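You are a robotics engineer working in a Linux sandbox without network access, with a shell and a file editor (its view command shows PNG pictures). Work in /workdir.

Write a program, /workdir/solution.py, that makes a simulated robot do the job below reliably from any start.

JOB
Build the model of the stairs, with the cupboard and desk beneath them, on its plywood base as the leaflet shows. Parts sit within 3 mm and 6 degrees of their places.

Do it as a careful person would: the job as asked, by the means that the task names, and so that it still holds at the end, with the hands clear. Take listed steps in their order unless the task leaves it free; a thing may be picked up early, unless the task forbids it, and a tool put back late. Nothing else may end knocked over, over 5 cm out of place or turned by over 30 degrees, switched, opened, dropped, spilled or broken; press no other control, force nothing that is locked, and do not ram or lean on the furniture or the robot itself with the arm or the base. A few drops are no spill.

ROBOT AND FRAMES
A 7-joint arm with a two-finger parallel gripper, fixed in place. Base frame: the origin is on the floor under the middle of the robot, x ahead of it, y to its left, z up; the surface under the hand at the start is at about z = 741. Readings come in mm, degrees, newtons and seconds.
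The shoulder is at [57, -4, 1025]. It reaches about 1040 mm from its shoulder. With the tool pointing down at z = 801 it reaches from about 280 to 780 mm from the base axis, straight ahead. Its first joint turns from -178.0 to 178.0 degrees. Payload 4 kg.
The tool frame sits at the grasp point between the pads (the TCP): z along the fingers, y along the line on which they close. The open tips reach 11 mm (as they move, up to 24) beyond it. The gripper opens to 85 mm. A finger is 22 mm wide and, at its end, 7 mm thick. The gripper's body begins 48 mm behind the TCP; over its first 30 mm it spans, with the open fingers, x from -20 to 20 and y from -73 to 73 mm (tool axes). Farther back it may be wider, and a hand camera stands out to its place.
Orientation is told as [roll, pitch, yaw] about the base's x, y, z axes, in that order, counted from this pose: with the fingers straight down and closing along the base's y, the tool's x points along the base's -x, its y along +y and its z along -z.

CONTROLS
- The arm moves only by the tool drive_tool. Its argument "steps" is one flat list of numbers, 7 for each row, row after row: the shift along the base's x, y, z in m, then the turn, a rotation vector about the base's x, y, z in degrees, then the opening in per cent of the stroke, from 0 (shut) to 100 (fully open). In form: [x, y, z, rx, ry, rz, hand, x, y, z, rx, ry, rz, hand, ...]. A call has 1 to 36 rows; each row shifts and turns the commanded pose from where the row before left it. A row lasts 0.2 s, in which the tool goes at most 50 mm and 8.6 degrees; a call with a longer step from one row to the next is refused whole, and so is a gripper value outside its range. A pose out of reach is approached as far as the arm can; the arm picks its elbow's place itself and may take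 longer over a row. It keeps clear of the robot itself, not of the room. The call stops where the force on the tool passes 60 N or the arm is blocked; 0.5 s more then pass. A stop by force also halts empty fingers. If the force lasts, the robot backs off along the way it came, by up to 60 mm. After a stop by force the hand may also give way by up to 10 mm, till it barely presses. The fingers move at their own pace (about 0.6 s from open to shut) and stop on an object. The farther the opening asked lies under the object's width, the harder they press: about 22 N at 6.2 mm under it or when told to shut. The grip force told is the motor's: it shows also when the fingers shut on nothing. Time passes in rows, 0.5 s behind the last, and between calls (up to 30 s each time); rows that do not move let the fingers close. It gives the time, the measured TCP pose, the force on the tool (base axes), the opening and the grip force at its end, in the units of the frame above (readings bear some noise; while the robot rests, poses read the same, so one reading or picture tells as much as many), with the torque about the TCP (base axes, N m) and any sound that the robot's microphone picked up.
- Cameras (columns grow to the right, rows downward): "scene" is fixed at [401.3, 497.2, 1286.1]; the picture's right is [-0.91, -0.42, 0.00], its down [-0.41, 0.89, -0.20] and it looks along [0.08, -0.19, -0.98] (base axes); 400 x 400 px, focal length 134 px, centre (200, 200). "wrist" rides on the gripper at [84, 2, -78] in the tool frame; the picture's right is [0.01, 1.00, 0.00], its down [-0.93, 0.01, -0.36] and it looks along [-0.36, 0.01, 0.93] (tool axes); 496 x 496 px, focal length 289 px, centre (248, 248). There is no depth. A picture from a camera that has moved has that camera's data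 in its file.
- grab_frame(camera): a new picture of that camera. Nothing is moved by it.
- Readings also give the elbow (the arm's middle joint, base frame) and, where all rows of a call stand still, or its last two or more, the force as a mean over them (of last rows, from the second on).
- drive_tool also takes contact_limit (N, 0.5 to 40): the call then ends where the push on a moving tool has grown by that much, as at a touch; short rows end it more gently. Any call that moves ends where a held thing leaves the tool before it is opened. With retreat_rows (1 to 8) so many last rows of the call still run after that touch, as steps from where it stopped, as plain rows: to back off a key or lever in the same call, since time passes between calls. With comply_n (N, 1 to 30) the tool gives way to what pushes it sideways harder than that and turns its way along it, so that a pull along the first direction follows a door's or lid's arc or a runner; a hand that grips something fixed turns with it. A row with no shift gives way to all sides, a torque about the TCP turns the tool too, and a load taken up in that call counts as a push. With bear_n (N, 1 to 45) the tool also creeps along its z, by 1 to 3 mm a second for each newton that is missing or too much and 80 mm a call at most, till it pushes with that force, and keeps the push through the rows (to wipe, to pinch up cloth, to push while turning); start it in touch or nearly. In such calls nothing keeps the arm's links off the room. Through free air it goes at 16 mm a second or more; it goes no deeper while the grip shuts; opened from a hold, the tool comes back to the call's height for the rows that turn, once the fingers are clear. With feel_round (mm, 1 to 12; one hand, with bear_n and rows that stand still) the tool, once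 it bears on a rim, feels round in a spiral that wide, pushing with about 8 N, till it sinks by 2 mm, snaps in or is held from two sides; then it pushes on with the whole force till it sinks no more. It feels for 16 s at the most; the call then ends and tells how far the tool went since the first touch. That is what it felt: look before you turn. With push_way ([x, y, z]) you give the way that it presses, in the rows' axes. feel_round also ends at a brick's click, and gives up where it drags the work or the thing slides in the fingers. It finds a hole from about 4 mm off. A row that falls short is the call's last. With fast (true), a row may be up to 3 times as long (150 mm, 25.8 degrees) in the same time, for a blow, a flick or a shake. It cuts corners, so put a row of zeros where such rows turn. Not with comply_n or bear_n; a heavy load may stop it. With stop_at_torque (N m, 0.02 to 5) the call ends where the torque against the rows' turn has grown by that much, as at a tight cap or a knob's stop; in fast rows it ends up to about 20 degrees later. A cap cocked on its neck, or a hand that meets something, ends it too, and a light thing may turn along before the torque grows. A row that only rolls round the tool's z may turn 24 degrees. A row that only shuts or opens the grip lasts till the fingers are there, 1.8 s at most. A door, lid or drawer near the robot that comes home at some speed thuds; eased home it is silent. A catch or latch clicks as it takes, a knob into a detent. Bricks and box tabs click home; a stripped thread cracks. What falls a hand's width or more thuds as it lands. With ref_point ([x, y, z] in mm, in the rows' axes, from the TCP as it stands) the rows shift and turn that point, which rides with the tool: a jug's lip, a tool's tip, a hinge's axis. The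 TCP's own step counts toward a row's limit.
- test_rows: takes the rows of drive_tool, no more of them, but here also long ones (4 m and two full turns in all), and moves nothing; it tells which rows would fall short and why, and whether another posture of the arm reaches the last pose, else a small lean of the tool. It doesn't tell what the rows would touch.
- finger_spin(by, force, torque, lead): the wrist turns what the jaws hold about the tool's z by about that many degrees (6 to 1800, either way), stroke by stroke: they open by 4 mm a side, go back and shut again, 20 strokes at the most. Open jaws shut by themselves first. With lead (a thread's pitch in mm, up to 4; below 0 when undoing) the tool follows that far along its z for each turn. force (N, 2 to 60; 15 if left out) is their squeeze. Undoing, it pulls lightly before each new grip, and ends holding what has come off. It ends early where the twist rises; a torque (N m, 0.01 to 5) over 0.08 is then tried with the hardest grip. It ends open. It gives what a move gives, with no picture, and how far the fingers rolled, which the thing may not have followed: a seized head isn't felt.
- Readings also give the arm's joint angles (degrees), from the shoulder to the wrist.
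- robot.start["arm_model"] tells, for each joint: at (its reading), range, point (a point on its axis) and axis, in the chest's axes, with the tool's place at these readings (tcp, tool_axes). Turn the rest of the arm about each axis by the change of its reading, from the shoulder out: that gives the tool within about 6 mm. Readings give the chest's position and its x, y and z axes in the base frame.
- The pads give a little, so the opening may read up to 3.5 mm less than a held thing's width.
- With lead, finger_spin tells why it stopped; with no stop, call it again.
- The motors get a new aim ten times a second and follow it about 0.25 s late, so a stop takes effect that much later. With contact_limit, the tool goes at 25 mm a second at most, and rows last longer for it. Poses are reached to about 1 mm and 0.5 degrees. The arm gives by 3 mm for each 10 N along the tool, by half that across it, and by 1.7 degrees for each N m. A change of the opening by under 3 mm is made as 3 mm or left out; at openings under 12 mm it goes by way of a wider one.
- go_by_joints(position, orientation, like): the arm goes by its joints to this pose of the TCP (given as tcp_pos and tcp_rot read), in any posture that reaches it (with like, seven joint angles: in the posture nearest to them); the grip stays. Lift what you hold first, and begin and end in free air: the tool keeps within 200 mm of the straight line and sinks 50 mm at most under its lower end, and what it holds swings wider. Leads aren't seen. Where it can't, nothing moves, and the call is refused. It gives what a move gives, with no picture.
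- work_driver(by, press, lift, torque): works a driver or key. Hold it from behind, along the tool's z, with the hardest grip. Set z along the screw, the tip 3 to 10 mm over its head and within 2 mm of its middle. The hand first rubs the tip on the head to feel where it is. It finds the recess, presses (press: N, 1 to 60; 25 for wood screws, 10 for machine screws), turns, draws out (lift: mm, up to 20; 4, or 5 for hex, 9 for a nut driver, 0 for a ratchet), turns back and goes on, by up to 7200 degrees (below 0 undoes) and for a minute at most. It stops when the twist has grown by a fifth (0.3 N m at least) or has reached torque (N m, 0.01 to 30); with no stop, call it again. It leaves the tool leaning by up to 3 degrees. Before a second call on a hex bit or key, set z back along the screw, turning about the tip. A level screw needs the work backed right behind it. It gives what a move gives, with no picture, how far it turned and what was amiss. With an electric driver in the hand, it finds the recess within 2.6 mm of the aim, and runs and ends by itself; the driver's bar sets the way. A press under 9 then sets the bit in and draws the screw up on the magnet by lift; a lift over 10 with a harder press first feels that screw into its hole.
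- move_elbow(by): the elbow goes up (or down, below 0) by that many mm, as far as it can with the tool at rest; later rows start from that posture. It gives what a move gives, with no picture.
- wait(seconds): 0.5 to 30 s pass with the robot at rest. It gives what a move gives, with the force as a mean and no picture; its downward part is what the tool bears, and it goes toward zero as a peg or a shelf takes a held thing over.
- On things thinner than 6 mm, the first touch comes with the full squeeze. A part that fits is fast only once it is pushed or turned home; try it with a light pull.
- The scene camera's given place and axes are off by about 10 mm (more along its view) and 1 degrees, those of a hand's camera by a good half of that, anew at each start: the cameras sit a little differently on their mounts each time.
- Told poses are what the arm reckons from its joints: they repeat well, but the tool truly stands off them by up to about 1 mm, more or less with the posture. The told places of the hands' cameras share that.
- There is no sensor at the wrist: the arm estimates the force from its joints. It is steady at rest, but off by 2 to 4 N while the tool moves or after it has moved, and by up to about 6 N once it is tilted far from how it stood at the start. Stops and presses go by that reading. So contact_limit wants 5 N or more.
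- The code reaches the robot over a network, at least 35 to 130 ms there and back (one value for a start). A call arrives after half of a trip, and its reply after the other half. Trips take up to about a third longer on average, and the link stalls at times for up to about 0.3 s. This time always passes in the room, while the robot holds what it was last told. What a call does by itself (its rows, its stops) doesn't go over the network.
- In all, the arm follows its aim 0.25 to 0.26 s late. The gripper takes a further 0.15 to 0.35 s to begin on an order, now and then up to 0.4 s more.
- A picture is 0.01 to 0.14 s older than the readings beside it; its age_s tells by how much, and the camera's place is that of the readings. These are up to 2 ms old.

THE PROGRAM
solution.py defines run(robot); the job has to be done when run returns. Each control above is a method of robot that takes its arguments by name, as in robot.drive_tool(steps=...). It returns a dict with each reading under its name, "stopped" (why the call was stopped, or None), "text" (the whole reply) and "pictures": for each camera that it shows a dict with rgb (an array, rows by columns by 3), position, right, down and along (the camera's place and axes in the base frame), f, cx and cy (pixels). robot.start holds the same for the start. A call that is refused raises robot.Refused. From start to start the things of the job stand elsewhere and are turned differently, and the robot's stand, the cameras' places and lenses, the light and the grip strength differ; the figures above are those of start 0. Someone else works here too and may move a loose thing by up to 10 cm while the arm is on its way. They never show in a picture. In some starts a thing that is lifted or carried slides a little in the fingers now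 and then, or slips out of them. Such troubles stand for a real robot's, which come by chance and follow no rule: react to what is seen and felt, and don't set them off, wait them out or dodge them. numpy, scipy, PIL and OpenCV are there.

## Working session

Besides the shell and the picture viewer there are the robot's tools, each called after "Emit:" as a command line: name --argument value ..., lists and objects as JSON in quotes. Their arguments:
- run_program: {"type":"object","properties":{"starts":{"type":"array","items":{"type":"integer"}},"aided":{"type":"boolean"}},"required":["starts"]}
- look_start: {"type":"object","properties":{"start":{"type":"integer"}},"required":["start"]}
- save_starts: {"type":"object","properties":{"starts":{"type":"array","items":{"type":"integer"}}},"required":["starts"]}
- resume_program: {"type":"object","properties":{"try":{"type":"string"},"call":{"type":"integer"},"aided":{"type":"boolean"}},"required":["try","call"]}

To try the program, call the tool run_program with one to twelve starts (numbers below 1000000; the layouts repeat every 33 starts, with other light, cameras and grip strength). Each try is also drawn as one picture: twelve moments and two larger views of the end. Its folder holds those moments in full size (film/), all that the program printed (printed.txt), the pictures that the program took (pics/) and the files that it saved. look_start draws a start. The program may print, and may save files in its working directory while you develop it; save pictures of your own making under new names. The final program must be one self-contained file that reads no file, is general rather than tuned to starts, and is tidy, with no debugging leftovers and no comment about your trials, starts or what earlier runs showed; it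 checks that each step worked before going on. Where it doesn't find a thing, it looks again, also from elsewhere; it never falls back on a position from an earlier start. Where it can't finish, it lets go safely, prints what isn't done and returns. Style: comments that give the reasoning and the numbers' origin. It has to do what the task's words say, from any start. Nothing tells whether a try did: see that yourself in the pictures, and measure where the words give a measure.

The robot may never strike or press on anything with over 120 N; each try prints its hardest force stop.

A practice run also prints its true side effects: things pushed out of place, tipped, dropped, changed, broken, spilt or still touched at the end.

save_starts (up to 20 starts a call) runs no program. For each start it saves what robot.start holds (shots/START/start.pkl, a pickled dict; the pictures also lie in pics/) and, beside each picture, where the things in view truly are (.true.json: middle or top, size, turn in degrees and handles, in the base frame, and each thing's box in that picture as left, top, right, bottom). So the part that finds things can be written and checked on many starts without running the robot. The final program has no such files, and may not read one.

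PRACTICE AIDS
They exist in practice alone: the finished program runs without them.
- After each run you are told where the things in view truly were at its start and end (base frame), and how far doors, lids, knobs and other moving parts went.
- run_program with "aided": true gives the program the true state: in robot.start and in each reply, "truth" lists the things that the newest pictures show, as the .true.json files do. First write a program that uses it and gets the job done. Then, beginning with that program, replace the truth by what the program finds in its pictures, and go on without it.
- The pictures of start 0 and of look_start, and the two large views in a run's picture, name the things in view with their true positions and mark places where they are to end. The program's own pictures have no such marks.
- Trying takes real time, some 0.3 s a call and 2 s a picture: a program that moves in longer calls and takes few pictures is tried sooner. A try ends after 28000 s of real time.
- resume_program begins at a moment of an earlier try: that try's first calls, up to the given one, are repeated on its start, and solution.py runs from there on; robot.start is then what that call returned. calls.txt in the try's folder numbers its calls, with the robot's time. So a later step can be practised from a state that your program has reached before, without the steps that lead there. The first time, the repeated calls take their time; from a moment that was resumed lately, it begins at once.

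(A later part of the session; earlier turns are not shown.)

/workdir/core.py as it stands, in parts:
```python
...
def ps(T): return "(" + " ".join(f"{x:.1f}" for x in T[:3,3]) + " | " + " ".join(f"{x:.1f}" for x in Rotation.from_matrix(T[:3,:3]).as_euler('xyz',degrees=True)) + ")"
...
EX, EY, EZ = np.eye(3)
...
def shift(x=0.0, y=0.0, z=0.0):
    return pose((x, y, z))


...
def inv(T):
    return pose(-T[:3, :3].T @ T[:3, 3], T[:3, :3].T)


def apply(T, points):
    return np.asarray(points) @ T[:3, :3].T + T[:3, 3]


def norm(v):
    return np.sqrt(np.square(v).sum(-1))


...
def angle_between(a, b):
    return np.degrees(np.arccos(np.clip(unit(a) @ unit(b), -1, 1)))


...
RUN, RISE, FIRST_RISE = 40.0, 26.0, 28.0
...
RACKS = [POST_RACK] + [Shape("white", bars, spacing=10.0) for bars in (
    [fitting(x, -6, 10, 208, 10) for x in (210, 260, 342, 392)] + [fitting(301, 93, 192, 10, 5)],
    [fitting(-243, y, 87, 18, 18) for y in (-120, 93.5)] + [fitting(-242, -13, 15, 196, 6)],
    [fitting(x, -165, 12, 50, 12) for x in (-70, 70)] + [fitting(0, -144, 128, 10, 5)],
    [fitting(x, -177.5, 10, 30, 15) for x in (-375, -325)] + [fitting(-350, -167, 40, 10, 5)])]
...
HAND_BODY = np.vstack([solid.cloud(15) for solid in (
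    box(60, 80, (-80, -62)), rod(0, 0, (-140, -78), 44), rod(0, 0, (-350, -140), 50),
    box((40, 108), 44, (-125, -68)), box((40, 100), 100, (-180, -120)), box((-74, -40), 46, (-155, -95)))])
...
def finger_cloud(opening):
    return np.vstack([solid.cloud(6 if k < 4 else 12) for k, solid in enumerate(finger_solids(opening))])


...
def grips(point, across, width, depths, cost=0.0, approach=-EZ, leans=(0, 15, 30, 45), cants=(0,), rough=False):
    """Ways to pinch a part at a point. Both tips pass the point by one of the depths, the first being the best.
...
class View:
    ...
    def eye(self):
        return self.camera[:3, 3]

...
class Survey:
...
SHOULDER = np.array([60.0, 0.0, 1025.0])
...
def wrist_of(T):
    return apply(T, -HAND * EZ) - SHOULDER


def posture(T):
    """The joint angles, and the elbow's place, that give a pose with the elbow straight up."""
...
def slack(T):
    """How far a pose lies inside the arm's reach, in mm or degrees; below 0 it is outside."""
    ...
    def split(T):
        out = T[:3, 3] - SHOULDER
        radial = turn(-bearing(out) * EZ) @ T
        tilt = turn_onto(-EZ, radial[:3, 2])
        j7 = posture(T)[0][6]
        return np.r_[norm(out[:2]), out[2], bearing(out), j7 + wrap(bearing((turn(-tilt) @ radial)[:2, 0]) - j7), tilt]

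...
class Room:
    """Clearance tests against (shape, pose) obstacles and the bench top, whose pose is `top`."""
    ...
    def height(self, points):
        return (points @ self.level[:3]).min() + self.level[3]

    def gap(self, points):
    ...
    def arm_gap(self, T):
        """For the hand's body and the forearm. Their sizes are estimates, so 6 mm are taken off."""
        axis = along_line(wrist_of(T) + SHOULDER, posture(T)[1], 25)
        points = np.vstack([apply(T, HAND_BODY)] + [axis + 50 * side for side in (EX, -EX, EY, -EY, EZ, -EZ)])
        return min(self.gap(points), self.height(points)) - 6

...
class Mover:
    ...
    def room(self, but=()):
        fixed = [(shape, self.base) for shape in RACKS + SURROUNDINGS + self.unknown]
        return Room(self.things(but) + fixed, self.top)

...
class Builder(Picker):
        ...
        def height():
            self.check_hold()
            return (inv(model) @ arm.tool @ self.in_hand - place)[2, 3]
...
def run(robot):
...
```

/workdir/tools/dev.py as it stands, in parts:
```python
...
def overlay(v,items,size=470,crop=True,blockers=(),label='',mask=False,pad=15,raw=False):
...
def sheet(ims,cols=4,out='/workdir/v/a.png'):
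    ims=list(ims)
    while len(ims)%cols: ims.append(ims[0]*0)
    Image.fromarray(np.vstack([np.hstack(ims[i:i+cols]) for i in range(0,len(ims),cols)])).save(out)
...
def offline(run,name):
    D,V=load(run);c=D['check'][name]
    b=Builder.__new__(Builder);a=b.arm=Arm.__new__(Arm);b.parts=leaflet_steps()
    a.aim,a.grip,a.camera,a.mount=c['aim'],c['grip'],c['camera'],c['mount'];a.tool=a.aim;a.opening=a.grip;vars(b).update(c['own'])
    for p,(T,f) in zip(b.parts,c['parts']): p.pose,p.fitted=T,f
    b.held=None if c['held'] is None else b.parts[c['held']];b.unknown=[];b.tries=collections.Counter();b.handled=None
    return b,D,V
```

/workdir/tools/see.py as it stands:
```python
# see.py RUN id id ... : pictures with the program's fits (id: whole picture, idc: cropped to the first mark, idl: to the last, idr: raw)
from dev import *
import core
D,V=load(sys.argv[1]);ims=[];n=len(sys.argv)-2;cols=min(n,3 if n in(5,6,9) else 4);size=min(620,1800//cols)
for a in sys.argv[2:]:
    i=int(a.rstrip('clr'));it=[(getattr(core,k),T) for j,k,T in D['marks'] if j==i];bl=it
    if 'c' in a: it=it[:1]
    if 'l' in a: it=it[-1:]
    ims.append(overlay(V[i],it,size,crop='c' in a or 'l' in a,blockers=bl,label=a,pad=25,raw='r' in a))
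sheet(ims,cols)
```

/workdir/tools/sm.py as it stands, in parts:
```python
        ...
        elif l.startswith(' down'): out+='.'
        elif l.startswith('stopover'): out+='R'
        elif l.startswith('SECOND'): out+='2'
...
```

```bash
cd /workdir; rm -rf runs/*/pics; sed -i "s/        elif l.startswith('stopover'): out+='R'/        elif l.startswith('stopover'): out+='R'\n        elif l.startswith('FORCED'): out+='F'/; s/print(re.sub(r' \\\\d+:\\\\.(?= )','',out))/print(re.sub(r' \\\\d+:\\\\.(?= )','',out).replace('out of the fingers','drop'))/" tools/sm.py; python3 tools/sm.py 017; grep -h calibrated runs/017*/notes.txt | cut -c1-30
```

```text
017_start10 found 19 min 0.56 false 0.42 | 0:F[drop] 0t1: 0r2:R.. 1:F[drop] 1t1:[leg cannot be found] 1t2:[G A V E] 4:F[drop] 4t1:[string cannot be found] 4t2:[G A V E] 5:F[drop] 5t1: 5r2:R.[it has to go] 5t4: 5r5:[it has to go] 5t6: 5r7:[it has to go] 5t8: 5r9:[it has to go] 5t10: 5r11:[G A V E] end:1834 review sup 0.49 off 1.0 rot 1.5
017_start16 found 19 min 0.63 false 0.48 | 2:F[drop] 2t1: 2r2:. 4:F[drop] 4t1:[string cannot be found] 4t2:[G A V E] 5:~78. end:1320 review sup 0.60 off 0.9 rot 0.9
017_start17 found 19 min 0.62 false 0.46 | 0:[drop] 0t1: 0r2:. 1:.f 2:R.. 3:F[drop] 3t1:? 3r2:[than it seemed to] 3t3:[not where it was] 3t4:? 3r5:[not where it was] 3t6:? 3r7:[hand cannot take it] 3t8:[G A V E] 4:F[drop] 4t1:? 4r2:R.. 5:~112~113. 6:[it has to go] 6t1: 6r2:[it has to go] 6t3: 6r4:[it has to go] 6t5: 6r6:[it has to go] 6t7: 6r8:[it has to go] 6t9: 6r10:[it has to go] 6t11:[G A V E] 9:F[drop] 9t1:? 9r2:. 10:R.[drop] 10t2: 10r3:. 11:F[drop] 11t1:? 11r2:. 12:F[drop] 12t1:? 12r2:. 13:F[drop] 13t1:? 13r2:. 14:SSSSSSSSSSS[G A V E] 15:SSSSSSSSSSS[G A V E] end:3205 review sup 0.37 off 2.9 rot 2.5
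017_start18 found 16 min 0.27 false 0.42 | 0:[hand cannot take it] 0t1:[G A V E] 1:~88.f 4:F[drop] 4t1: 4r2:[hand cannot take it] 4t3:[G A V E] 5:F[drop] 5t1: 5r2:[hand cannot take it] 5t3:[G A V E] end:1280 review sup 0.56 off 0.4 rot 0.5
017_start19 found 19 min 0.61 false 0.5 | 0:F[drop] 0t1: 0r2:[not where it was] 0t3: 0r4:. 2:SSS[it has to go] 2t3: 2r4:S[it has to go] 2t5: 2r6:S[it has to go] 2t7: 2r8:S[it has to go] 2t9: 2r10:S[it has to go] 2t11:[G A V E] 7:F[drop] 7t1: 7r2:. 9:F[drop] 9t1: 9r2:. 10:F[drop] 10t1: 10r2:[hand cannot take it] 10t3:[G A V E] 11:[hand cannot take it] 11t1:[G A V E] 12:F[drop] 12t1: 12r2:. 13:F[drop] 13t1: 13r2:. 14:[close on the baluster] 14t1: 14r2:S[it has to go] 14t3: 14r4:[hand cannot take it] 14t5:[G A V E] end:2149 review sup 0.45 off 1.6 rot 0.9
017_start2 found 19 min 0.59 false 0.46 | 0:R.. 1:~31~32.f 2:~38. 3:.2 7:F[drop] 7t1: 7r2:. 12:F[drop] 12t1: 12r2:. 15:[hand cannot take it] 15t1:[G A V E] 16:F[drop] 16t1: 16r2:. 17:S[hand cannot take it] 17t2:[G A V E] end:1413 review sup 0.51 off 1.5 rot 1.7
calibrated 40.60 0.88 -0.12 (5
calibrated 29.90 0.90 -0.60 (3
calibrated 44.40 0.90 -0.96 (4
calibrated 74.70 0.83 -1.31 (2
calibrated 67.10 0.89 0.14 (50
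calibrated 17.80 0.87 -1.20 (3
```

```bash
cd /workdir; sed -n '1,/checkpoint 1 /p' runs/017_start18/notes.txt | grep -v next | cut -c1-150; sed -n '/checkpoint 2 /,/checkpoint 2r4/p' runs/017_start19/notes.txt | cut -c1-170;  sed -n '/checkpoint 6 /,/checkpoint 6r2/p' runs/017_start17/notes.txt | cut -c1-170
```

```text
  [4] go_by_joints 
base 0.85 (257.1 497.2 763.5 | -0.0 0.0 -41.6)
calibrated 74.70 0.83 -1.31 (259.5 489.0 764.6 | -0.0 -0.0 -41.6) (4.9 3.6 -1.2 | -0.4 -0.0 0.1)
leaflet 0.89 (-47.3 183.1 -0.4 | -0.2 0.0 0.1)
found open string 0.73 (-215.0 -19.8 2.2 | 0.1 -0.0 90.0)
found wall string 0.51 (-269.8 -19.8 1.9 | -0.0 0.0 89.9)
found cupboard 0.57 (-349.0 198.3 0.5 | 0.2 -0.1 -152.0)
found desk well 0.73 (-380.0 66.4 -1.1 | 0.0 -0.0 101.3)
found newel post 0.43 (368.0 -180.2 4.3 | -0.1 -0.0 -0.0)
found newel post 0.42 (408.1 -180.2 4.3 | -0.1 -0.0 0.0)
found baluster 0.27 (245.8 -180.0 4.3 | 0.0 0.0 -0.0)
found tread 0.73 (376.6 155.5 -0.4 | 0.0 0.0 74.9)
found tread 0.72 (356.2 -14.5 9.6 | -0.0 -0.0 -77.7)
found tread 0.71 (362.1 -97.2 9.1 | -0.0 -2.4 -99.7)
found tread 0.71 (234.9 -84.6 9.5 | 0.1 -0.2 -90.0)
found tread 0.70 (219.8 -24.2 9.8 | 0.1 -0.0 -92.4)
found tread 0.66 (247.1 61.2 9.8 | 0.0 -0.0 97.3)
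found desk lid 0.78 (-363.4 -56.8 7.1 | -9.4 -0.5 -129.3)
found desk leg 0.60 (-186.3 -199.2 -1.1 | 0.1 -0.1 -175.3)
found handrail 0.49 (-8.8 -180.1 17.1 | -89.9 -0.0 159.1)
  [61] move_elbow 
 hunt [19, 20, 21, 22, 23, 24, 25, 26, 27, 28, 29, 30, 31, 32] 0.50 (199.9 -179.3 6.8 | -0.4 0.2 0.0)
 hunt [33, 34, 35] 0.72 (200.1 -180.0 5.6 | -0.2 0.2 -0.0)
  [98] move_elbow 
 hunt [36, 37, 38, 39, 40, 41, 42, 43, 44, 45, 46, 47, 48, 49] 0.33 (-539.2 -203.8 76.2 | 179.4 88.9 -91.0)
  [120] drive_tool out of reach, approached as far as the arm can: row 19 (row 19: the arm would meet the robot's body; short by 5.0 mm and 7.0 degree
  [121] drive_tool out of reach, approached as far as the arm can: row 1 (row 1: the arm would meet the robot's body; short by 4.0 mm and 6.0 degrees)
  [122] drive_tool out of reach, approached as far as the arm can: row 1 (row 1: the arm would meet the robot's body; short by 3.0 mm and 5.0 degrees)
  [125] move_elbow 
 hunt [52, 53, 54, 55, 56, 57, 58, 59, 60, 61, 62, 63, 64, 65] 0.33 (-517.8 -153.2 155.6 | 179.4 88.7 -90.9)
 hunt [66, 67, 68] 0.36 (-544.6 -55.9 128.0 | -6.8 89.4 -95.9)
 hunt [52, 53, 54, 55, 56, 57, 58, 59, 60, 61, 62, 63, 64, 65, 66, 67, 68] 0.44 (-270.2 346.5 47.0 | 152.3 62.0 68.5)
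  [173] move_elbow 
 hunt [69, 70, 71, 72, 73, 74, 75, 76, 77, 78, 79, 80, 81, 82] 0.33 (-514.8 -146.5 166.7 | 179.4 89.4 -91.1)
 hunt [83, 84, 85] 0.38 (-542.9 -47.5 133.4 | 12.8 89.7 -76.2)
 hunt [69, 70, 71, 72, 73, 74, 75, 76, 77, 78, 79, 80, 81, 82, 83, 84, 85] 0.45 (-271.3 347.7 49.6 | 153.1 60.6 69.8)
== checkpoint 0 call 196 t 516.30 real 914
TROUBLE the cupboard lies where the hand cannot take it
== checkpoint 0t1 call 196 t 516.30 real 964
TROUBLE G A V E
== checkpoint 1 call 196 t 516.30 real 964
== checkpoint 2 call 123 t 283.50 real 378
slide False 2 (-337.6 40.3 -0.5 | -0.0 0.0 -74.1) (-332.1 21.0 -0.0 | 0.0 0.0 -74.1) (-355.6 94.0 28.6 | 173.1 -24.1 107.3)
 remeasure 47 0.73 (-337.0 40.2 -18.7 | 0.0 0.1 -74.2)
 slid [-1.1  2.1 -0.6] (0.1 -0.3 0.3 | -0.1 0.2 -0.1)
 hunt [48, 49, 50] 0.91 (-330.8 22.9 -0.1 | -0.2 0.2 107.7)
 hunt [51, 52, 53] 0.93 (-331.0 23.1 -0.3 | -0.3 -0.1 -72.3)
slide False 2 (-331.0 23.1 -0.3 | -0.3 -0.1 -72.3) (-335.2 42.6 0.0 | 0.0 0.0 -93.6) (-341.8 -47.3 28.6 | -166.7 7.0 -71.5)
 remeasure 54 0.88 (-331.0 23.5 -18.5 | -0.3 0.2 -72.3)
 slid [-2.   0.8  0.2] (0.6 0.0 -0.2 | 0.0 0.3 0.1)
  [154] move_elbow 
 hunt [55, 56, 57] 0.88 (-336.1 48.9 -0.3 | -0.1 -0.2 -85.0)
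 hunt [58, 59, 60] 0.94 (-335.6 49.0 -0.6 | -0.3 -0.1 -85.1)
slide True 3 (-335.6 49.0 -0.6 | -0.3 -0.1 -85.1) (-332.6 78.6 0.0 | 0.0 0.0 -117.0) (-356.2 -20.2 27.1 | -178.9 15.0 -84.9)
TROUBLE there is no room for the hand where it has to go
== checkpoint 2t3 call 161 t 415.90 real 562
 hunt [61, 62, 63] 0.89 (-336.0 49.0 -0.5 | -0.0 0.1 94.9)
 hunt [64, 65, 66] 0.94 (-335.3 49.1 -0.7 | -0.3 -0.1 -85.1)
== checkpoint 2r4 call 174 t 474.20 real 639
== checkpoint 6 call 323 t 918.00 real 1374
pick tread 1.88 0.00 1.21 0.68 53 59 (0.0 0.0 17.7 | 180.0 0.0 90.0)
 remeasure 116 0.92 (370.5 -102.2 -8.3 | -0.0 -0.0 94.7)
TROUBLE there is no room for the hand where it has to go
== checkpoint 6t1 call 325 t 923.70 real 1380
 hunt [117, 118, 119] 0.79 (370.8 -101.8 10.1 | -0.1 -0.3 -85.3)
 hunt [120, 121, 122] 0.84 (370.7 -102.1 10.0 | -0.0 -0.2 94.7)
== checkpoint 6r2 call 338 t 959.00 real 1426
```

```bash
cd /workdir; cat tools/top.py; ls runs/017_start18 runs/017_start18/film
```

```text
# top.py RUN... : top-down mosaic of the overview pictures with the found parts
from dev import *
ims=[]
for run in sys.argv[1:]:
    b,D,V=offline(run,'0');V=V[8:18];k=0.82
    x,y=np.meshgrid(np.arange(-560,540,1/k),np.arange(330,-270,-1/k));P=apply(b.top,np.stack([x,y,0*x+12],-1))
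    tot=np.zeros(x.shape+(3,));cnt=np.zeros(x.shape)+1e-12
    for v in V:
        uv=v.project(P);w=sample(v.free,uv,cv2.INTER_NEAREST)*unit(v.eye-P)[...,2].clip(0)**40;tot+=w[...,None]*sample(v.rgb,uv);cnt+=w
    im=(tot/cnt[...,None]).astype(np.uint8)
    def px(p): p=apply(inv(b.top),p);return np.c_[(p[:,0]+560)*k,(330-p[:,1])*k]
    for p in b.parts:
        if p.pose is not None:
            for q in px(apply(p.pose,p.shape.outline(apply(inv(p.pose),p.pose[:3,3]+1e4*EZ+50))[0])): cv2.circle(im,tuple(int(t*8) for t in q),3,(0,255,255),-1,cv2.LINE_AA,3)
    c=px(np.array([SHOULDER]))[0]
    for r in (300,700): cv2.circle(im,tuple(int(t) for t in c),int(r*k),(255,0,0),1)
    cv2.putText(im,run,(3,14),0,.45,(255,255,0),1);ims.append(im)
sheet(ims,2)
runs/017_start18:
calls.txt
film
film.png
log.pkl
notes.txt
printed.txt
solution.py

runs/017_start18/film:
00_0s.png
01_21s.png
02_44s.png
03_68s.png
04_119s.png
05_147s.png
06_220s.png
07_289s.png
08_387s.png
09_549s.png
10_648s.png
11_758s.png
```

```bash
cd /workdir/tools; sed -i 's/V=V\[8:18\]/V=V[9:19]/' top.py; python3 top.py 017_start18 017_start19 017_start17 017_start16
```

```text
(no output)
```

View /workdir/v/a.png

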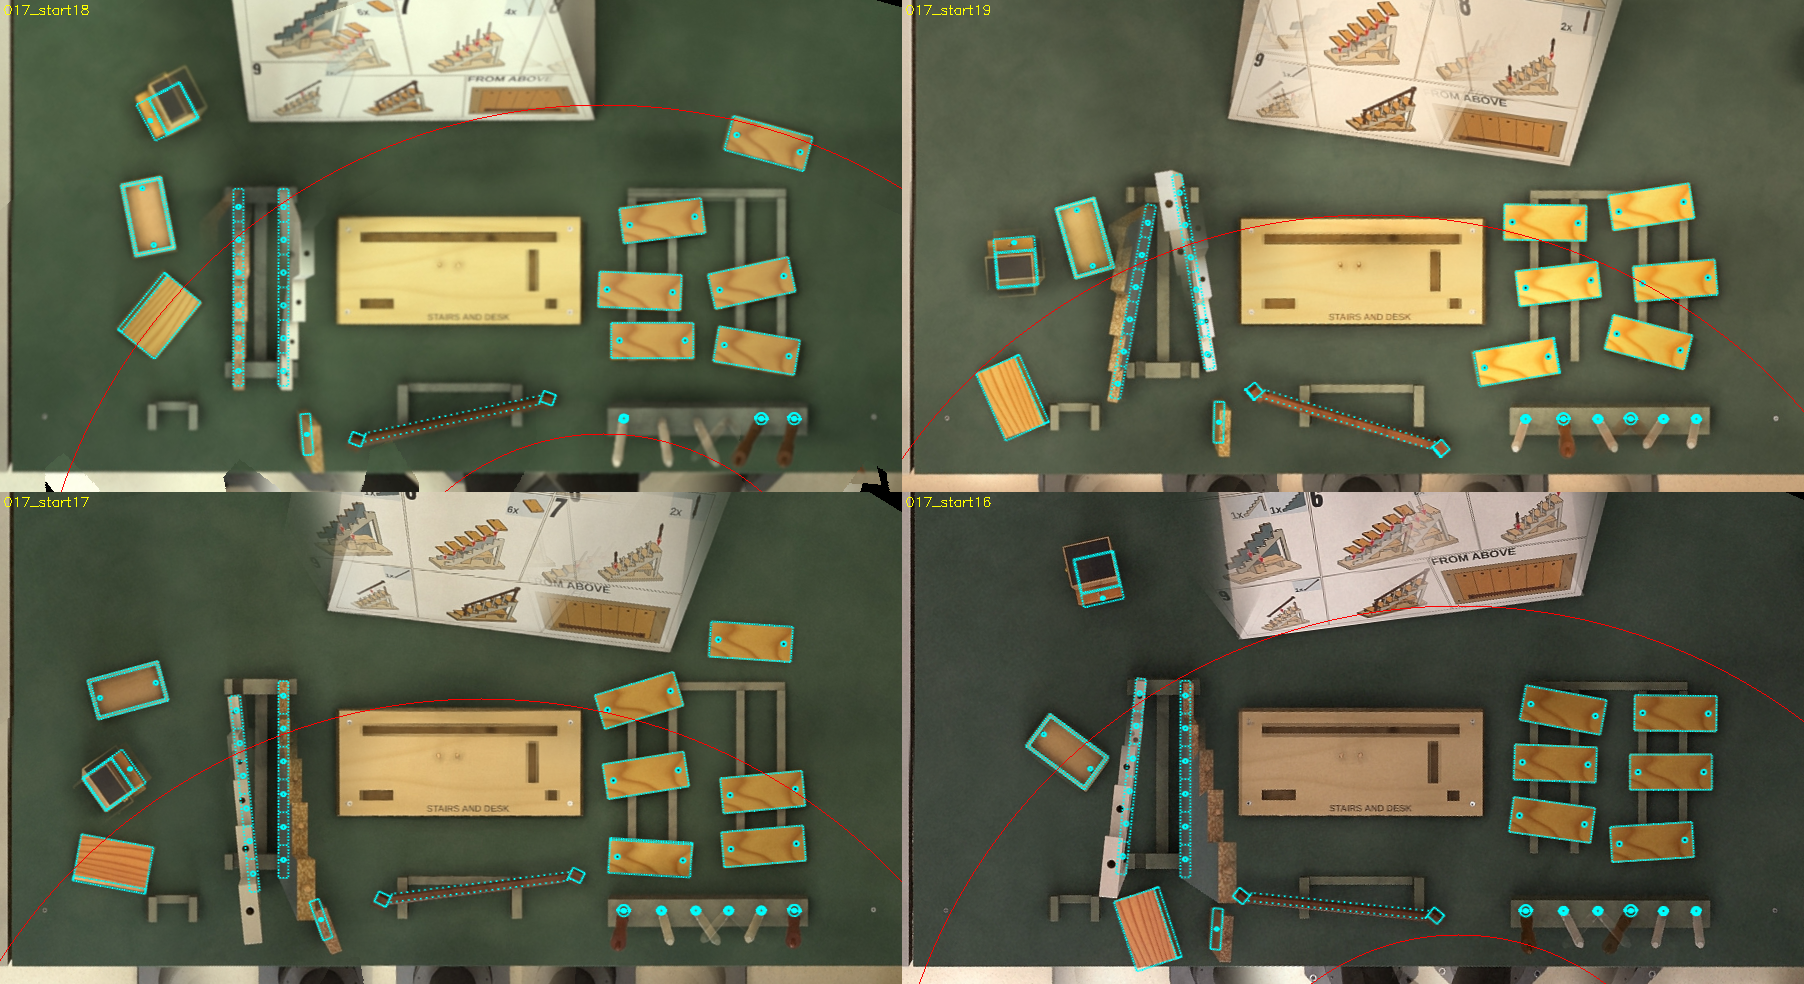

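```bash
cd /workdir/tools; cat > why.py <<'E'
# why.py RUN CKPT PART : why grips are rejected
from dev import *
import core
def name(s): return next((k for k,v in vars(core).items() if v is s),'rack' if s in RACKS else 'surr')
def worst(room,pts): 
    r=[(Room([o],np.eye(4)).gap(pts),name(o[0])) for o in room.obstacles]+[(room.height(pts),'table')];return min(r)
def why(b,p,T=None):
    T=p.pose if T is None else T;room=b.room([p]);out=[]
    for k,g in enumerate(p.kind.grips):
        for tw in p.kind.twins:
            tool=T@tw@g.pose
            if tool[2,2]>-0.3: continue
            sp=min(slack(tool),slack(shift(z=p.kind.entry+22)@tool),slack(tool@shift(z=-35)))
            h=room.height(apply(tool,finger_cloud(g.width)))+1.2
            f=min(room.gap(apply(tool@shift(z=-z),finger_cloud(g.width+6))) for z in(0,12,24,40))-.5;a=min(room.arm_gap(tool@shift(z=-z)) for z in(0,40))
            out.append((min(sp,h,f,a),k,sp,h,f,a,tool))
    out.sort(key=lambda o:-o[0])
    print(p.kind.name,ps(inv(b.top)@T),'r %.0f'%norm((T[:3,3]-SHOULDER)[:2]))
    for m,k,sp,h,f,a,tool in out[:4]:
        g=p.kind.grips[k];print('  g%d w%.0f c%.1f lean %.0f reach %.0f table %.1f fing %.1f %s arm %.1f %s'%(k,g.width,g.cost,angle_between(tool[:3,2],-EZ),sp,h,f,worst(room,apply(tool,finger_cloud(g.width+6)))[1],a,worst(room,apply(tool,HAND_BODY))[1]),np.round(posture(tool)[0][4:]),'%.0f'%norm(wrist_of(tool)))
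if __name__=='__main__':
    for a in sys.argv[1:]:
        r,c,k=a.split(':');b,D,V=offline(r,c);why(b,b.parts[int(k)])
E
python3 why.py 017_start18:0:0 017_start19:2:2 017_start19:10r2:10 017_start19:11:11 017_start2:0:0 017_start2:15:15 017_start2:17t2:17 017_start17:3r7:3 017_start18:4r2:4 017_start18:5r2:5 017_start19:14r4:14 017_start19:14r4:15 017_start17:14:14 017_start17:14:15
```

```text
cupboard (-349.0 198.3 0.5 | 0.2 -0.1 -152.0) r 872
  g111 w44 c4.5 lean 30 reach 0 table 49.2 fing 19.5 BALUSTER arm -10.6 WALL_STRING [  7.  49. -14.] 712
  g110 w44 c4.5 lean 30 reach 0 table 49.2 fing 19.5 BALUSTER arm -11.3 WALL_STRING [  7.  49. 166.] 712
  g63 w60 c2.8 lean 54 reach -4 table 27.8 fing -2.3 WALL_STRING arm -11.8 WALL_STRING [ 118.   12. -126.] 620
  g85 w60 c3.2 lean 45 reach -1 table 28.9 fing 3.7 BALUSTER arm -11.8 WALL_STRING [ 36.  15. -44.] 650
desk well (-337.6 40.3 -0.5 | -0.0 0.0 -74.1) r 757
  g3 w50 c0.8 lean 15 reach 36 table 1.7 fing -6.5 WALL_STRING arm -0.4 WALL_STRING [  4.  51. -15.] 674
  g4 w50 c0.8 lean 15 reach 36 table 1.7 fing -6.5 WALL_STRING arm -0.4 WALL_STRING [  4.  51. -15.] 674
  g35 w50 c2.2 lean 15 reach 37 table 4.7 fing -6.5 WALL_STRING arm -0.4 WALL_STRING [  4.  52. -15.] 675
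  g36 w50 c2.2 lean 15 reach 37 table 4.7 fing -6.5 WALL_STRING arm -0.4 WALL_STRING [  4.  52. -15.] 675
tread (46.0 -12.4 86.3 | -0.7 8.8 1.3) r 620
  g563 w43 c6.2 lean 15 reach 30 table 84.8 fing -3.2 TREAD arm 0.2 WALL_STRING [-6. 45. 10.] 589
  g580 w43 c6.2 lean 15 reach 30 table 84.8 fing -3.2 TREAD arm 0.2 WALL_STRING [-6. 45. 10.] 589
  g233 w43 c3.7 lean 17 reach 32 table 82.4 fing -3.4 TREAD arm -3.3 WALL_STRING [-15.  47.  18.] 593
  g242 w43 c3.7 lean 17 reach 32 table 82.4 fing -3.4 TREAD arm -3.3 WALL_STRING [-15.  47.  18.] 593
tread (184.8 -119.0 5.9 | 0.0 -17.9 82.8) r 541
  g497 w43 c5.4 lean 12 reach 8 table 0.2 fing 16.2 table arm 10.0 BALUSTER [ -5.  23. 103.] 469
  g510 w43 c5.4 lean 12 reach 8 table 0.2 fing 16.2 table arm 10.0 BALUSTER [ -5.  23. 103.] 469
  g564 w43 c6.2 lean 19 reach 11 table 0.1 fing 11.0 table arm 5.7 BALUSTER [  37.   26. -126.] 465
  g565 w43 c6.2 lean 19 reach 11 table 0.1 fing 11.0 table arm 14.0 BALUSTER [37. 26. 54.] 465
cupboard (-271.1 162.6 0.4 | -0.0 0.0 -142.6) r 845
  g111 w44 c4.5 lean 30 reach 25 table 49.1 fing 19.5 BALUSTER arm 14.0 BALUSTER [-9. 41. 17.] 684
  g105 w60 c3.7 lean 36 reach 10 table 30.2 fing 19.5 BALUSTER arm 14.0 WALL_STRING [-16.  26.  23.] 656
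  g110 w44 c4.5 lean 30 reach 8 table 49.1 fing 19.5 BALUSTER arm 7.6 WALL_STRING [  -9.   41. -163.] 684
  g115 w44 c5.2 lean 45 reach -4 table 49.1 fing 19.5 BALUSTER arm 10.5 WALL_STRING [-52.  12.  60.] 614
baluster (76.7 -103.6 5.3 | -90.9 -62.9 69.7) r 483
  g43 w9 c4.8 lean 47 reach 0 table -2.0 fing -2.2 table arm 2.0 RAIL [-111.   45. -164.] 366
  g38 w9 c4.3 lean 39 reach 16 table -2.0 fing -2.7 table arm -0.9 RAIL [-117.   33.   13.] 363
  g47 w9 c5.2 lean 54 reach 5 table 0.9 fing -3.9 BASE arm 1.3 TREAD [-86.  53. 167.] 428
  g43 w9 c4.8 lean 45 reach 14 table 0.9 fing -4.1 BASE arm 2.2 TREAD [-83.  44. 158.] 425
newel post (204.3 -88.6 7.2 | -88.9 -83.5 82.7) r 502
  g38 w14 c4.3 lean 37 reach 33 table -0.5 fing -2.4 table arm -0.1 rack [-54.  48. -27.] 481
  g39 w14 c4.3 lean 37 reach 19 table -0.5 fing -2.4 table arm 6.1 TREAD [-54.  48. 153.] 481
  g43 w14 c4.8 lean 46 reach 14 table -0.5 fing -2.5 table arm 14.0 BALUSTER [-56.  57. 158.] 500
  g47 w14 c5.2 lean 55 reach 11 table -0.5 fing -2.7 BASE arm 1.1 rack [-58.  67. 161.] 523
desk lid (64.0 -19.6 47.3 | -8.8 0.3 -0.9) r 603
  g26 w58 c2.4 lean 16 reach 41 table 36.3 fing -2.1 WELL arm 14.0 BALUSTER [-19.  56. 110.] 594
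  g88 w54 c7.2 lean 31 reach 24 table 42.8 fing -2.1 WELL arm 14.0 BALUSTER [-27.  84. 109.] 670
  g67 w54 c5.5 lean 31 reach 27 table 42.8 fing -2.1 WELL arm 14.0 BALUSTER [  28.   81. -108.] 663
  g25 w58 c2.4 lean 15 reach 40 table 36.4 fing -2.2 WELL arm 14.0 BALUSTER [  18.   55. -109.] 593
wall string (-275.9 -65.0 23.1 | -90.3 1.0 96.2) r 626
  g6 w40 c1.0 lean 1 reach -94 table 15.1 fing 19.5 table arm 14.0 BALUSTER [-0. 92. 47.] 805
  g7 w40 c1.0 lean 1 reach -94 table 15.1 fing 19.5 table arm 14.0 BALUSTER [  -0.   92. -133.] 805
  g14 w40 c2.0 lean 20 reach -181 table 15.1 fing 19.5 table arm -4.1 surr [ 13. 106.  43.] 885
  g15 w40 c2.0 lean 20 reach -181 table 15.1 fing 19.5 table arm 14.0 BALUSTER [  13.  106. -137.] 885
open string (-222.6 -40.1 23.4 | 89.7 0.2 89.9) r 607
  g16 w40 c2.0 lean 20 reach 34 table 19.0 fing 0.2 BASE arm 14.0 BALUSTER [-26.  49.  93.] 579
  g17 w40 c2.0 lean 20 reach 34 table 19.0 fing 0.2 BASE arm 14.0 BALUSTER [-26.  49. -87.] 579
  g8 w40 c1.0 lean 0 reach 43 table 18.9 fing 0.2 BASE arm 14.0 BALUSTER [ 0. 58. 65.] 618
  g9 w40 c1.0 lean 0 reach 43 table 18.9 fing 0.2 BASE arm 14.0 BALUSTER [   0.   58. -115.] 618
baluster (119.4 -75.6 4.8 | -103.8 -89.7 107.7) r 566
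  g30 w9 c3.5 lean 35 reach 15 table -3.9 fing 0.5 table arm 14.0 BALUSTER [-85.  30.  18.] 431
  g31 w9 c3.5 lean 35 reach -0 table -3.9 fing -0.1 table arm 14.0 BALUSTER [ -85.   30. -162.] 431
  g44 w9 c4.8 lean 52 reach 1 table -4.0 fing -0.9 table arm 8.2 RAIL [ 79.  53. 166.] 468
  g40 w9 c4.3 lean 45 reach 3 table -4.0 fing 1.8 table arm 14.0 BALUSTER [ 88.  43. 162.] 435
baluster (-38.6 -72.2 5.4 | 90.9 -36.2 -42.2) r 561
  g21 w9 c2.5 lean 6 reach 34 table -0.2 fing 2.1 table arm 5.2 BALUSTER [  5.  49. 120.] 539
  g21 w9 c2.5 lean 9 reach 13 table -0.8 fing 1.1 table arm 14.0 BALUSTER [-11.  28. 139.] 470
  g32 w9 c3.5 lean 29 reach 44 table -3.0 fing -2.4 table arm 10.4 BALUSTER [ 31.  59. -87.] 555
  g33 w9 c3.5 lean 29 reach 44 table -3.0 fing -2.4 table arm 14.0 BALUSTER [31. 59. 93.] 555
baluster (-232.4 -10.6 5.1 | -90.5 14.9 -8.4) r 664
  g31 w9 c3.5 lean 24 reach 28 table -1.8 fing -2.3 table arm 14.0 BALUSTER [ 26.  64. -47.] 685
  g30 w9 c3.5 lean 24 reach 12 table -1.8 fing -2.5 table arm 14.0 BALUSTER [ -9.  27. 158.] 598
  g31 w9 c3.5 lean 24 reach 12 table -1.8 fing -2.5 table arm 14.0 BALUSTER [ -9.  27. -22.] 598
  g43 w9 c4.8 lean 46 reach -2 table -1.8 fing -2.5 table arm 14.0 BALUSTER [ 137.   21. -174.] 502
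baluster (178.2 -108.4 5.6 | 91.3 60.0 64.2) r 535
  g20 w9 c2.5 lean 1 reach 29 table 1.2 fing -0.7 POST_RACK arm 1.6 NEWEL [-1. 44. 89.] 530
  g21 w9 c2.5 lean 1 reach 29 table 1.2 fing -0.7 POST_RACK arm 1.3 NEWEL [ -1.  44. -91.] 530
  g31 w9 c3.5 lean 24 reach 34 table -1.5 fing 1.9 table arm 8.6 BALUSTER [  17.   74. -106.] 622
  g32 w9 c3.5 lean 25 reach 35 table -1.7 fing 0.2 table arm 14.0 BALUSTER [-19.  73. 105.] 616
```

```bash
cd /workdir; sed -n '/checkpoint 4 /,/checkpoint 5 /p' runs/017_start17/notes.txt | grep -v REVIEW | cut -c1-150 | head -32;  sed -n '/checkpoint 5t1/,/checkpoint 5r5/p' runs/017_start10/notes.txt | grep -v REVIEW | cut -c1-150; for s in 10 16; do sed -n '/checkpoint 4t1/,/checkpoint 4t2/p' runs/017_start$s/notes.txt | cut -c1-170; done; grep -h "left the tool" runs/01[0-7]*/notes.txt | grep -o "row [0-9]*" | tr '\n' ' '; python3 - <<'E'
from PIL import Image
import glob
ims=[Image.open(sorted(glob.glob(f'/workdir/runs/017_start{s}/film/*'))[-1]) for s in (10,16,18)]
print(ims[0].size, Image.open('/workdir/runs/017_start10/film.png').size)
E
```

```text
== checkpoint 4 call 233 t 687.20 real 1061
pick wall string 1.74 0.00 0.97 0.77 28 28 (32.0 0.0 107.9 | 180.0 0.0 180.0)
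 remeasure 87 0.72 (-214.7 -19.9 -15.3 | 0.0 0.0 -90.0)
 remeasure 88 0.74 (-214.9 -20.1 -15.2 | 0.1 0.0 -90.0)
 at (-0.3 -0.5 0.2 | 0.1 -0.1 0.1) [-0.1 -2.   0.9]
 shut 12.00 (-0.2 -0.6 0.2 | 0.1 -0.1 0.1) [-0.2 -1.9  1.3] 24.50 7.35
 held 89 0.75 88 (-0.4 0.1 -0.3 | -0.1 -0.0 -0.0) 12.00 TRUE [-0.3  0.2  0.7] foot 0.9 tilt 0
 way [-215  -20   91] [-109 -128  111] [  27 -130  111] [ 37 -58 151] [  0  40 151] [ 0 40 98]
FORCED row 0 of 30
TROUBLE the wall string slipped out of the fingers
== checkpoint 4t1 call 243 t 713.60 real 1090
 hunt [90, 91, 92] 0.85 (-195.9 -30.6 23.9 | -89.9 0.1 -85.2)
 hunt [93, 94, 95] 0.83 (-195.9 -30.5 23.9 | -89.9 0.0 -85.2)
 doubt 0.49 (2.9 0.9 19.5 | -179.4 2.0 -180.0)
== checkpoint 4r2 call 266 t 793.60 real 1240
stopover 7.18 0 (-420.0 -20.0 -18.0 | 0.0 0.0 -20.0)
pick wall string 4.38 1.00 1.33 2.06 50 56 (100.0 -17.1 145.0 | -90.0 90.0 0.0)
 remeasure 100 0.83 (-195.8 -30.8 5.7 | -89.9 -0.1 -85.2)
 remeasure 101 0.83 (-195.8 -30.9 5.6 | -89.9 -0.1 -85.2)
 at (-0.4 0.1 1.1 | -0.1 -0.0 -0.2) [ 0.2 -0.8  2.8]
 shut 40.00 (-0.4 0.1 -0.3 | -0.1 -0.0 -0.2) [ 0.2 -0.7  2.2] 23.90 35.35
 held 102 0.78 48 (0.2 0.0 0.2 | -0.1 -0.1 0.2) 40.00 TRUE [-0.5 -0.1  0.3] foot 1.0 tilt 90
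 way [-114  -24   29] [-172  -96  211] [-342 -141  168] [-376 -138  140] [-426  -54  104] [-420  -20   94]
 way [-420  -20   94] [-420  -20   94]
 held 103 0.91 48 (0.1 0.1 0.5 | -0.0 -0.1 0.1) 40.00 TRUE [-1.3 -0.1 -0.2] foot -0.9 tilt 0
 down (-1.2 0.1 0.6 | 0.1 -0.1 0.1) [-0.9 -0.9 -1.2] True
pick wall string 2.67 0.75 0.87 1.06 28 28 (38.4 0.0 109.9 | 180.0 -15.0 180.0)
 remeasure 104 0.71 (-420.1 -20.5 -17.9 | 0.1 0.0 -20.0)
  [288] move_elbow 
 remeasure 105 0.75 (-420.0 -20.6 -18.1 | 0.1 -0.1 -20.0)
 at (0.2 0.3 -0.4 | -0.3 -0.0 -0.1) [ 0.1 -2.1  3.5]
 shut 12.00 (0.0 0.5 -0.5 | -0.1 0.4 -0.0) [ 0.8 -1.4  3. ] 24.00 7.35
== checkpoint 5t1 call 232 t 640.60 real 1497
 hunt [91, 92, 93] 0.86 (-235.0 -92.4 7.9 | -75.5 1.2 -71.4)
 hunt [94, 95, 96] 0.85 (-235.0 -92.3 7.8 | -75.5 1.1 -71.4)
== checkpoint 5r2 call 255 t 712.40 real 1571
stopover 9.53 0 (-450.0 130.0 -18.0 | 0.0 0.0 -20.0)
pick open string 4.05 1.00 0.93 2.13 56 56 (100.0 -17.1 145.0 | -90.0 90.0 0.0)
 remeasure 101 0.89 (-235.1 -92.3 -9.8 | -75.6 1.3 -71.4)
  [259] move_elbow 
 remeasure 102 0.92 (-235.0 -91.8 -10.1 | -75.5 1.2 -71.3)
 at (-0.3 0.6 0.1 | 0.0 -0.0 0.3) [-0.3 -3.  -0.8]
 shut 40.00 (-0.1 0.5 0.4 | 0.1 0.0 0.2) [-0.4 -3.2 -0.9] 25.40 35.10
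 held 103 0.84 179 (-0.3 -0.2 -0.0 | -0.3 -0.3 -0.6) 40.00 TRUE [-0.4  0.2  0.9] foot 1.8 tilt 75
 way [-163  -69   34] [-312  -29  107] [-450  130   91]
 way [-450  130   91] [-450  130   91]
 held 104 0.81 179 (-0.6 -0.2 0.2 | -0.2 0.0 -0.6) 40.00 TRUE [-1.6 -0.5 -1.1] foot -0.7 tilt 0
 down (-4.0 0.4 -0.2 | 0.0 0.0 -0.3) [ 0.8 -4.1  0.6] True
pick open string 5.38 2.25 1.47 1.66 28 28 (41.6 0.0 106.4 | 180.0 -45.0 180.0)
 remeasure 105 0.77 (-451.3 129.2 -17.9 | -0.0 -0.1 -20.2)
TROUBLE there is no room for the hand where it has to go
== checkpoint 5t4 call 275 t 758.80 real 1613
  [282] move_elbow 
 hunt [106, 107, 108] 0.85 (-451.1 129.2 -0.6 | -0.2 0.1 -20.3)
 hunt [109, 110, 111] 0.83 (-451.2 128.9 -0.7 | -0.3 0.1 -20.3)
== checkpoint 5r5 call 289 t 790.40 real 1663
== checkpoint 5t10 call 321 t 905.00 real 1784
 hunt [127, 128, 129] 0.86 (-451.4 129.1 -0.5 | -0.2 0.1 -20.3)
 hunt [130, 131, 132] 0.83 (-451.4 128.7 -0.7 | -0.3 0.1 -20.3)
== checkpoint 5r11 call 334 t 934.80 real 1828
TROUBLE G A V E
== checkpoint end call 336 t 949.20 real 1834
== checkpoint 4t1 call 185 t 503.60 real 848
 hunt [71, 72, 73] 0.20 (-27.8 34.4 56.4 | -87.9 0.0 179.7)
 hunt [71, 72, 73, 74, 75, 76, 77, 78, 79, 80, 81, 82, 83, 84, 85, 86, 87] 0.23 (-28.5 -131.3 20.3 | -86.3 -0.9 1.5)
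 hunt [71, 72, 73, 74, 75, 76, 77, 78, 79, 80, 81, 82, 83, 84, 85, 86, 87] 0.23 (-28.5 -131.3 20.3 | -86.3 -0.9 1.5)
TROUBLE the wall string cannot be found
== checkpoint 4t2 call 221 t 589.40 real 1467
== checkpoint 4t1 call 170 t 362.90 real 448
 hunt [59, 60, 61] 0.25 (-29.5 52.9 39.8 | -89.2 -0.3 179.8)
 hunt [59, 60, 61, 62, 63, 64, 65, 66, 67, 68, 69, 70, 71, 72, 73, 74, 75] 0.19 (-16.5 48.1 46.8 | -89.2 1.2 179.5)
 hunt [59, 60, 61, 62, 63, 64, 65, 66, 67, 68, 69, 70, 71, 72, 73, 74, 75] 0.19 (-16.5 48.1 46.8 | -89.2 1.2 179.5)
TROUBLE the wall string cannot be found
== checkpoint 4t2 call 206 t 451.20 real 1263
row 15 row 4 row 14 row 11 row 10 row 26 row 6 row 6 row 25 row 6 row 4 row 3 row 11 row 12 row 11 row 29 row 27 row 6 row 11 row 18 row 19 row 27 row 4 row 4 row 7 row 8 (640, 400) (1280, 1000)
```

```bash
cd /workdir/tools; cat > s2.py <<'E'
# s2.py RUN:id[clr] ... : like see.py, several runs
from dev import *
import core
ims=[];n=len(sys.argv)-1;cols=min(n,3 if n in(5,6,9) else 4);size=min(520,1600//cols);L=functools.cache(load)
for a in sys.argv[1:]:
    if ':' in a: run,a=a.split(':')
    D,V=L(run);i=int(a.rstrip('clr'));it=[(getattr(core,k),T) for j,k,T in D['marks'] if j==i];bl=it
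    if 'c' in a: it=it[:1]
    if 'l' in a: it=it[-1:]
    ims.append(overlay(V[i],it,size,crop='c' in a or 'l' in a,blockers=bl,label=run[-7:]+' '+a,pad=45,raw='r' in a))
sheet(ims,cols)
E
grep -B1 -h "hunt" ../runs/017_start18/notes.txt | tail -4 | cut -c1-100; grep -h "hunt" ../runs/017_start19/notes.txt | grep "(46.0\|119.4\|-38.6"; grep -h hunt ../runs/017_start17/notes.txt | grep "(64.0";grep -h hunt ../runs/017_start2/notes.txt | tail -8; python3 s2.py 017_start10:72 017_start16:60 017_start17:91 017_start18:106
```

```text
--
== checkpoint 5t1 call 250 t 680.50 real 1170
 hunt [104, 105, 106] 0.76 (-222.8 -40.0 23.3 | 89.7 0.2 89.9)
 hunt [107, 108, 109] 0.74 (-222.6 -40.1 23.4 | 89.7 0.2 89.9)
 hunt [170, 171, 172] 0.43 (46.0 -12.4 86.3 | -0.7 8.8 1.3)
 hunt [199, 200, 201] 0.84 (-38.6 -71.8 5.5 | -175.0 89.2 53.4)
 hunt [220, 221, 222] 0.86 (-38.6 -72.2 5.4 | 91.9 68.8 -40.0)
 hunt [230, 231, 232] 0.80 (119.4 -75.6 4.8 | 103.8 89.7 -72.3)
 hunt [80, 81, 82] 0.56 (64.0 -19.6 47.3 | -8.8 0.3 -0.9)
 hunt [71, 72, 73] 0.76 (-117.0 -23.7 43.4 | -0.1 -0.3 171.8)
 hunt [74, 75, 76] 0.73 (-117.0 -24.1 43.8 | -0.5 0.6 171.7)
 hunt [114, 115, 116] 0.86 (76.9 -103.3 5.8 | -180.0 89.5 -21.0)
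 hunt [117, 118, 119] 0.87 (76.7 -103.6 5.3 | 91.9 77.9 -109.2)
 hunt [145, 146, 147] 0.57 (197.1 -160.3 7.0 | 179.4 89.7 -6.7)
 hunt [148, 149, 150] 0.63 (196.9 -160.0 7.2 | -90.8 81.3 83.4)
 hunt [162, 163, 164] 0.66 (204.6 -88.4 7.6 | -177.0 89.6 -3.1)
 hunt [165, 166, 167] 0.63 (204.3 -88.6 7.2 | -89.1 81.5 84.7)
```

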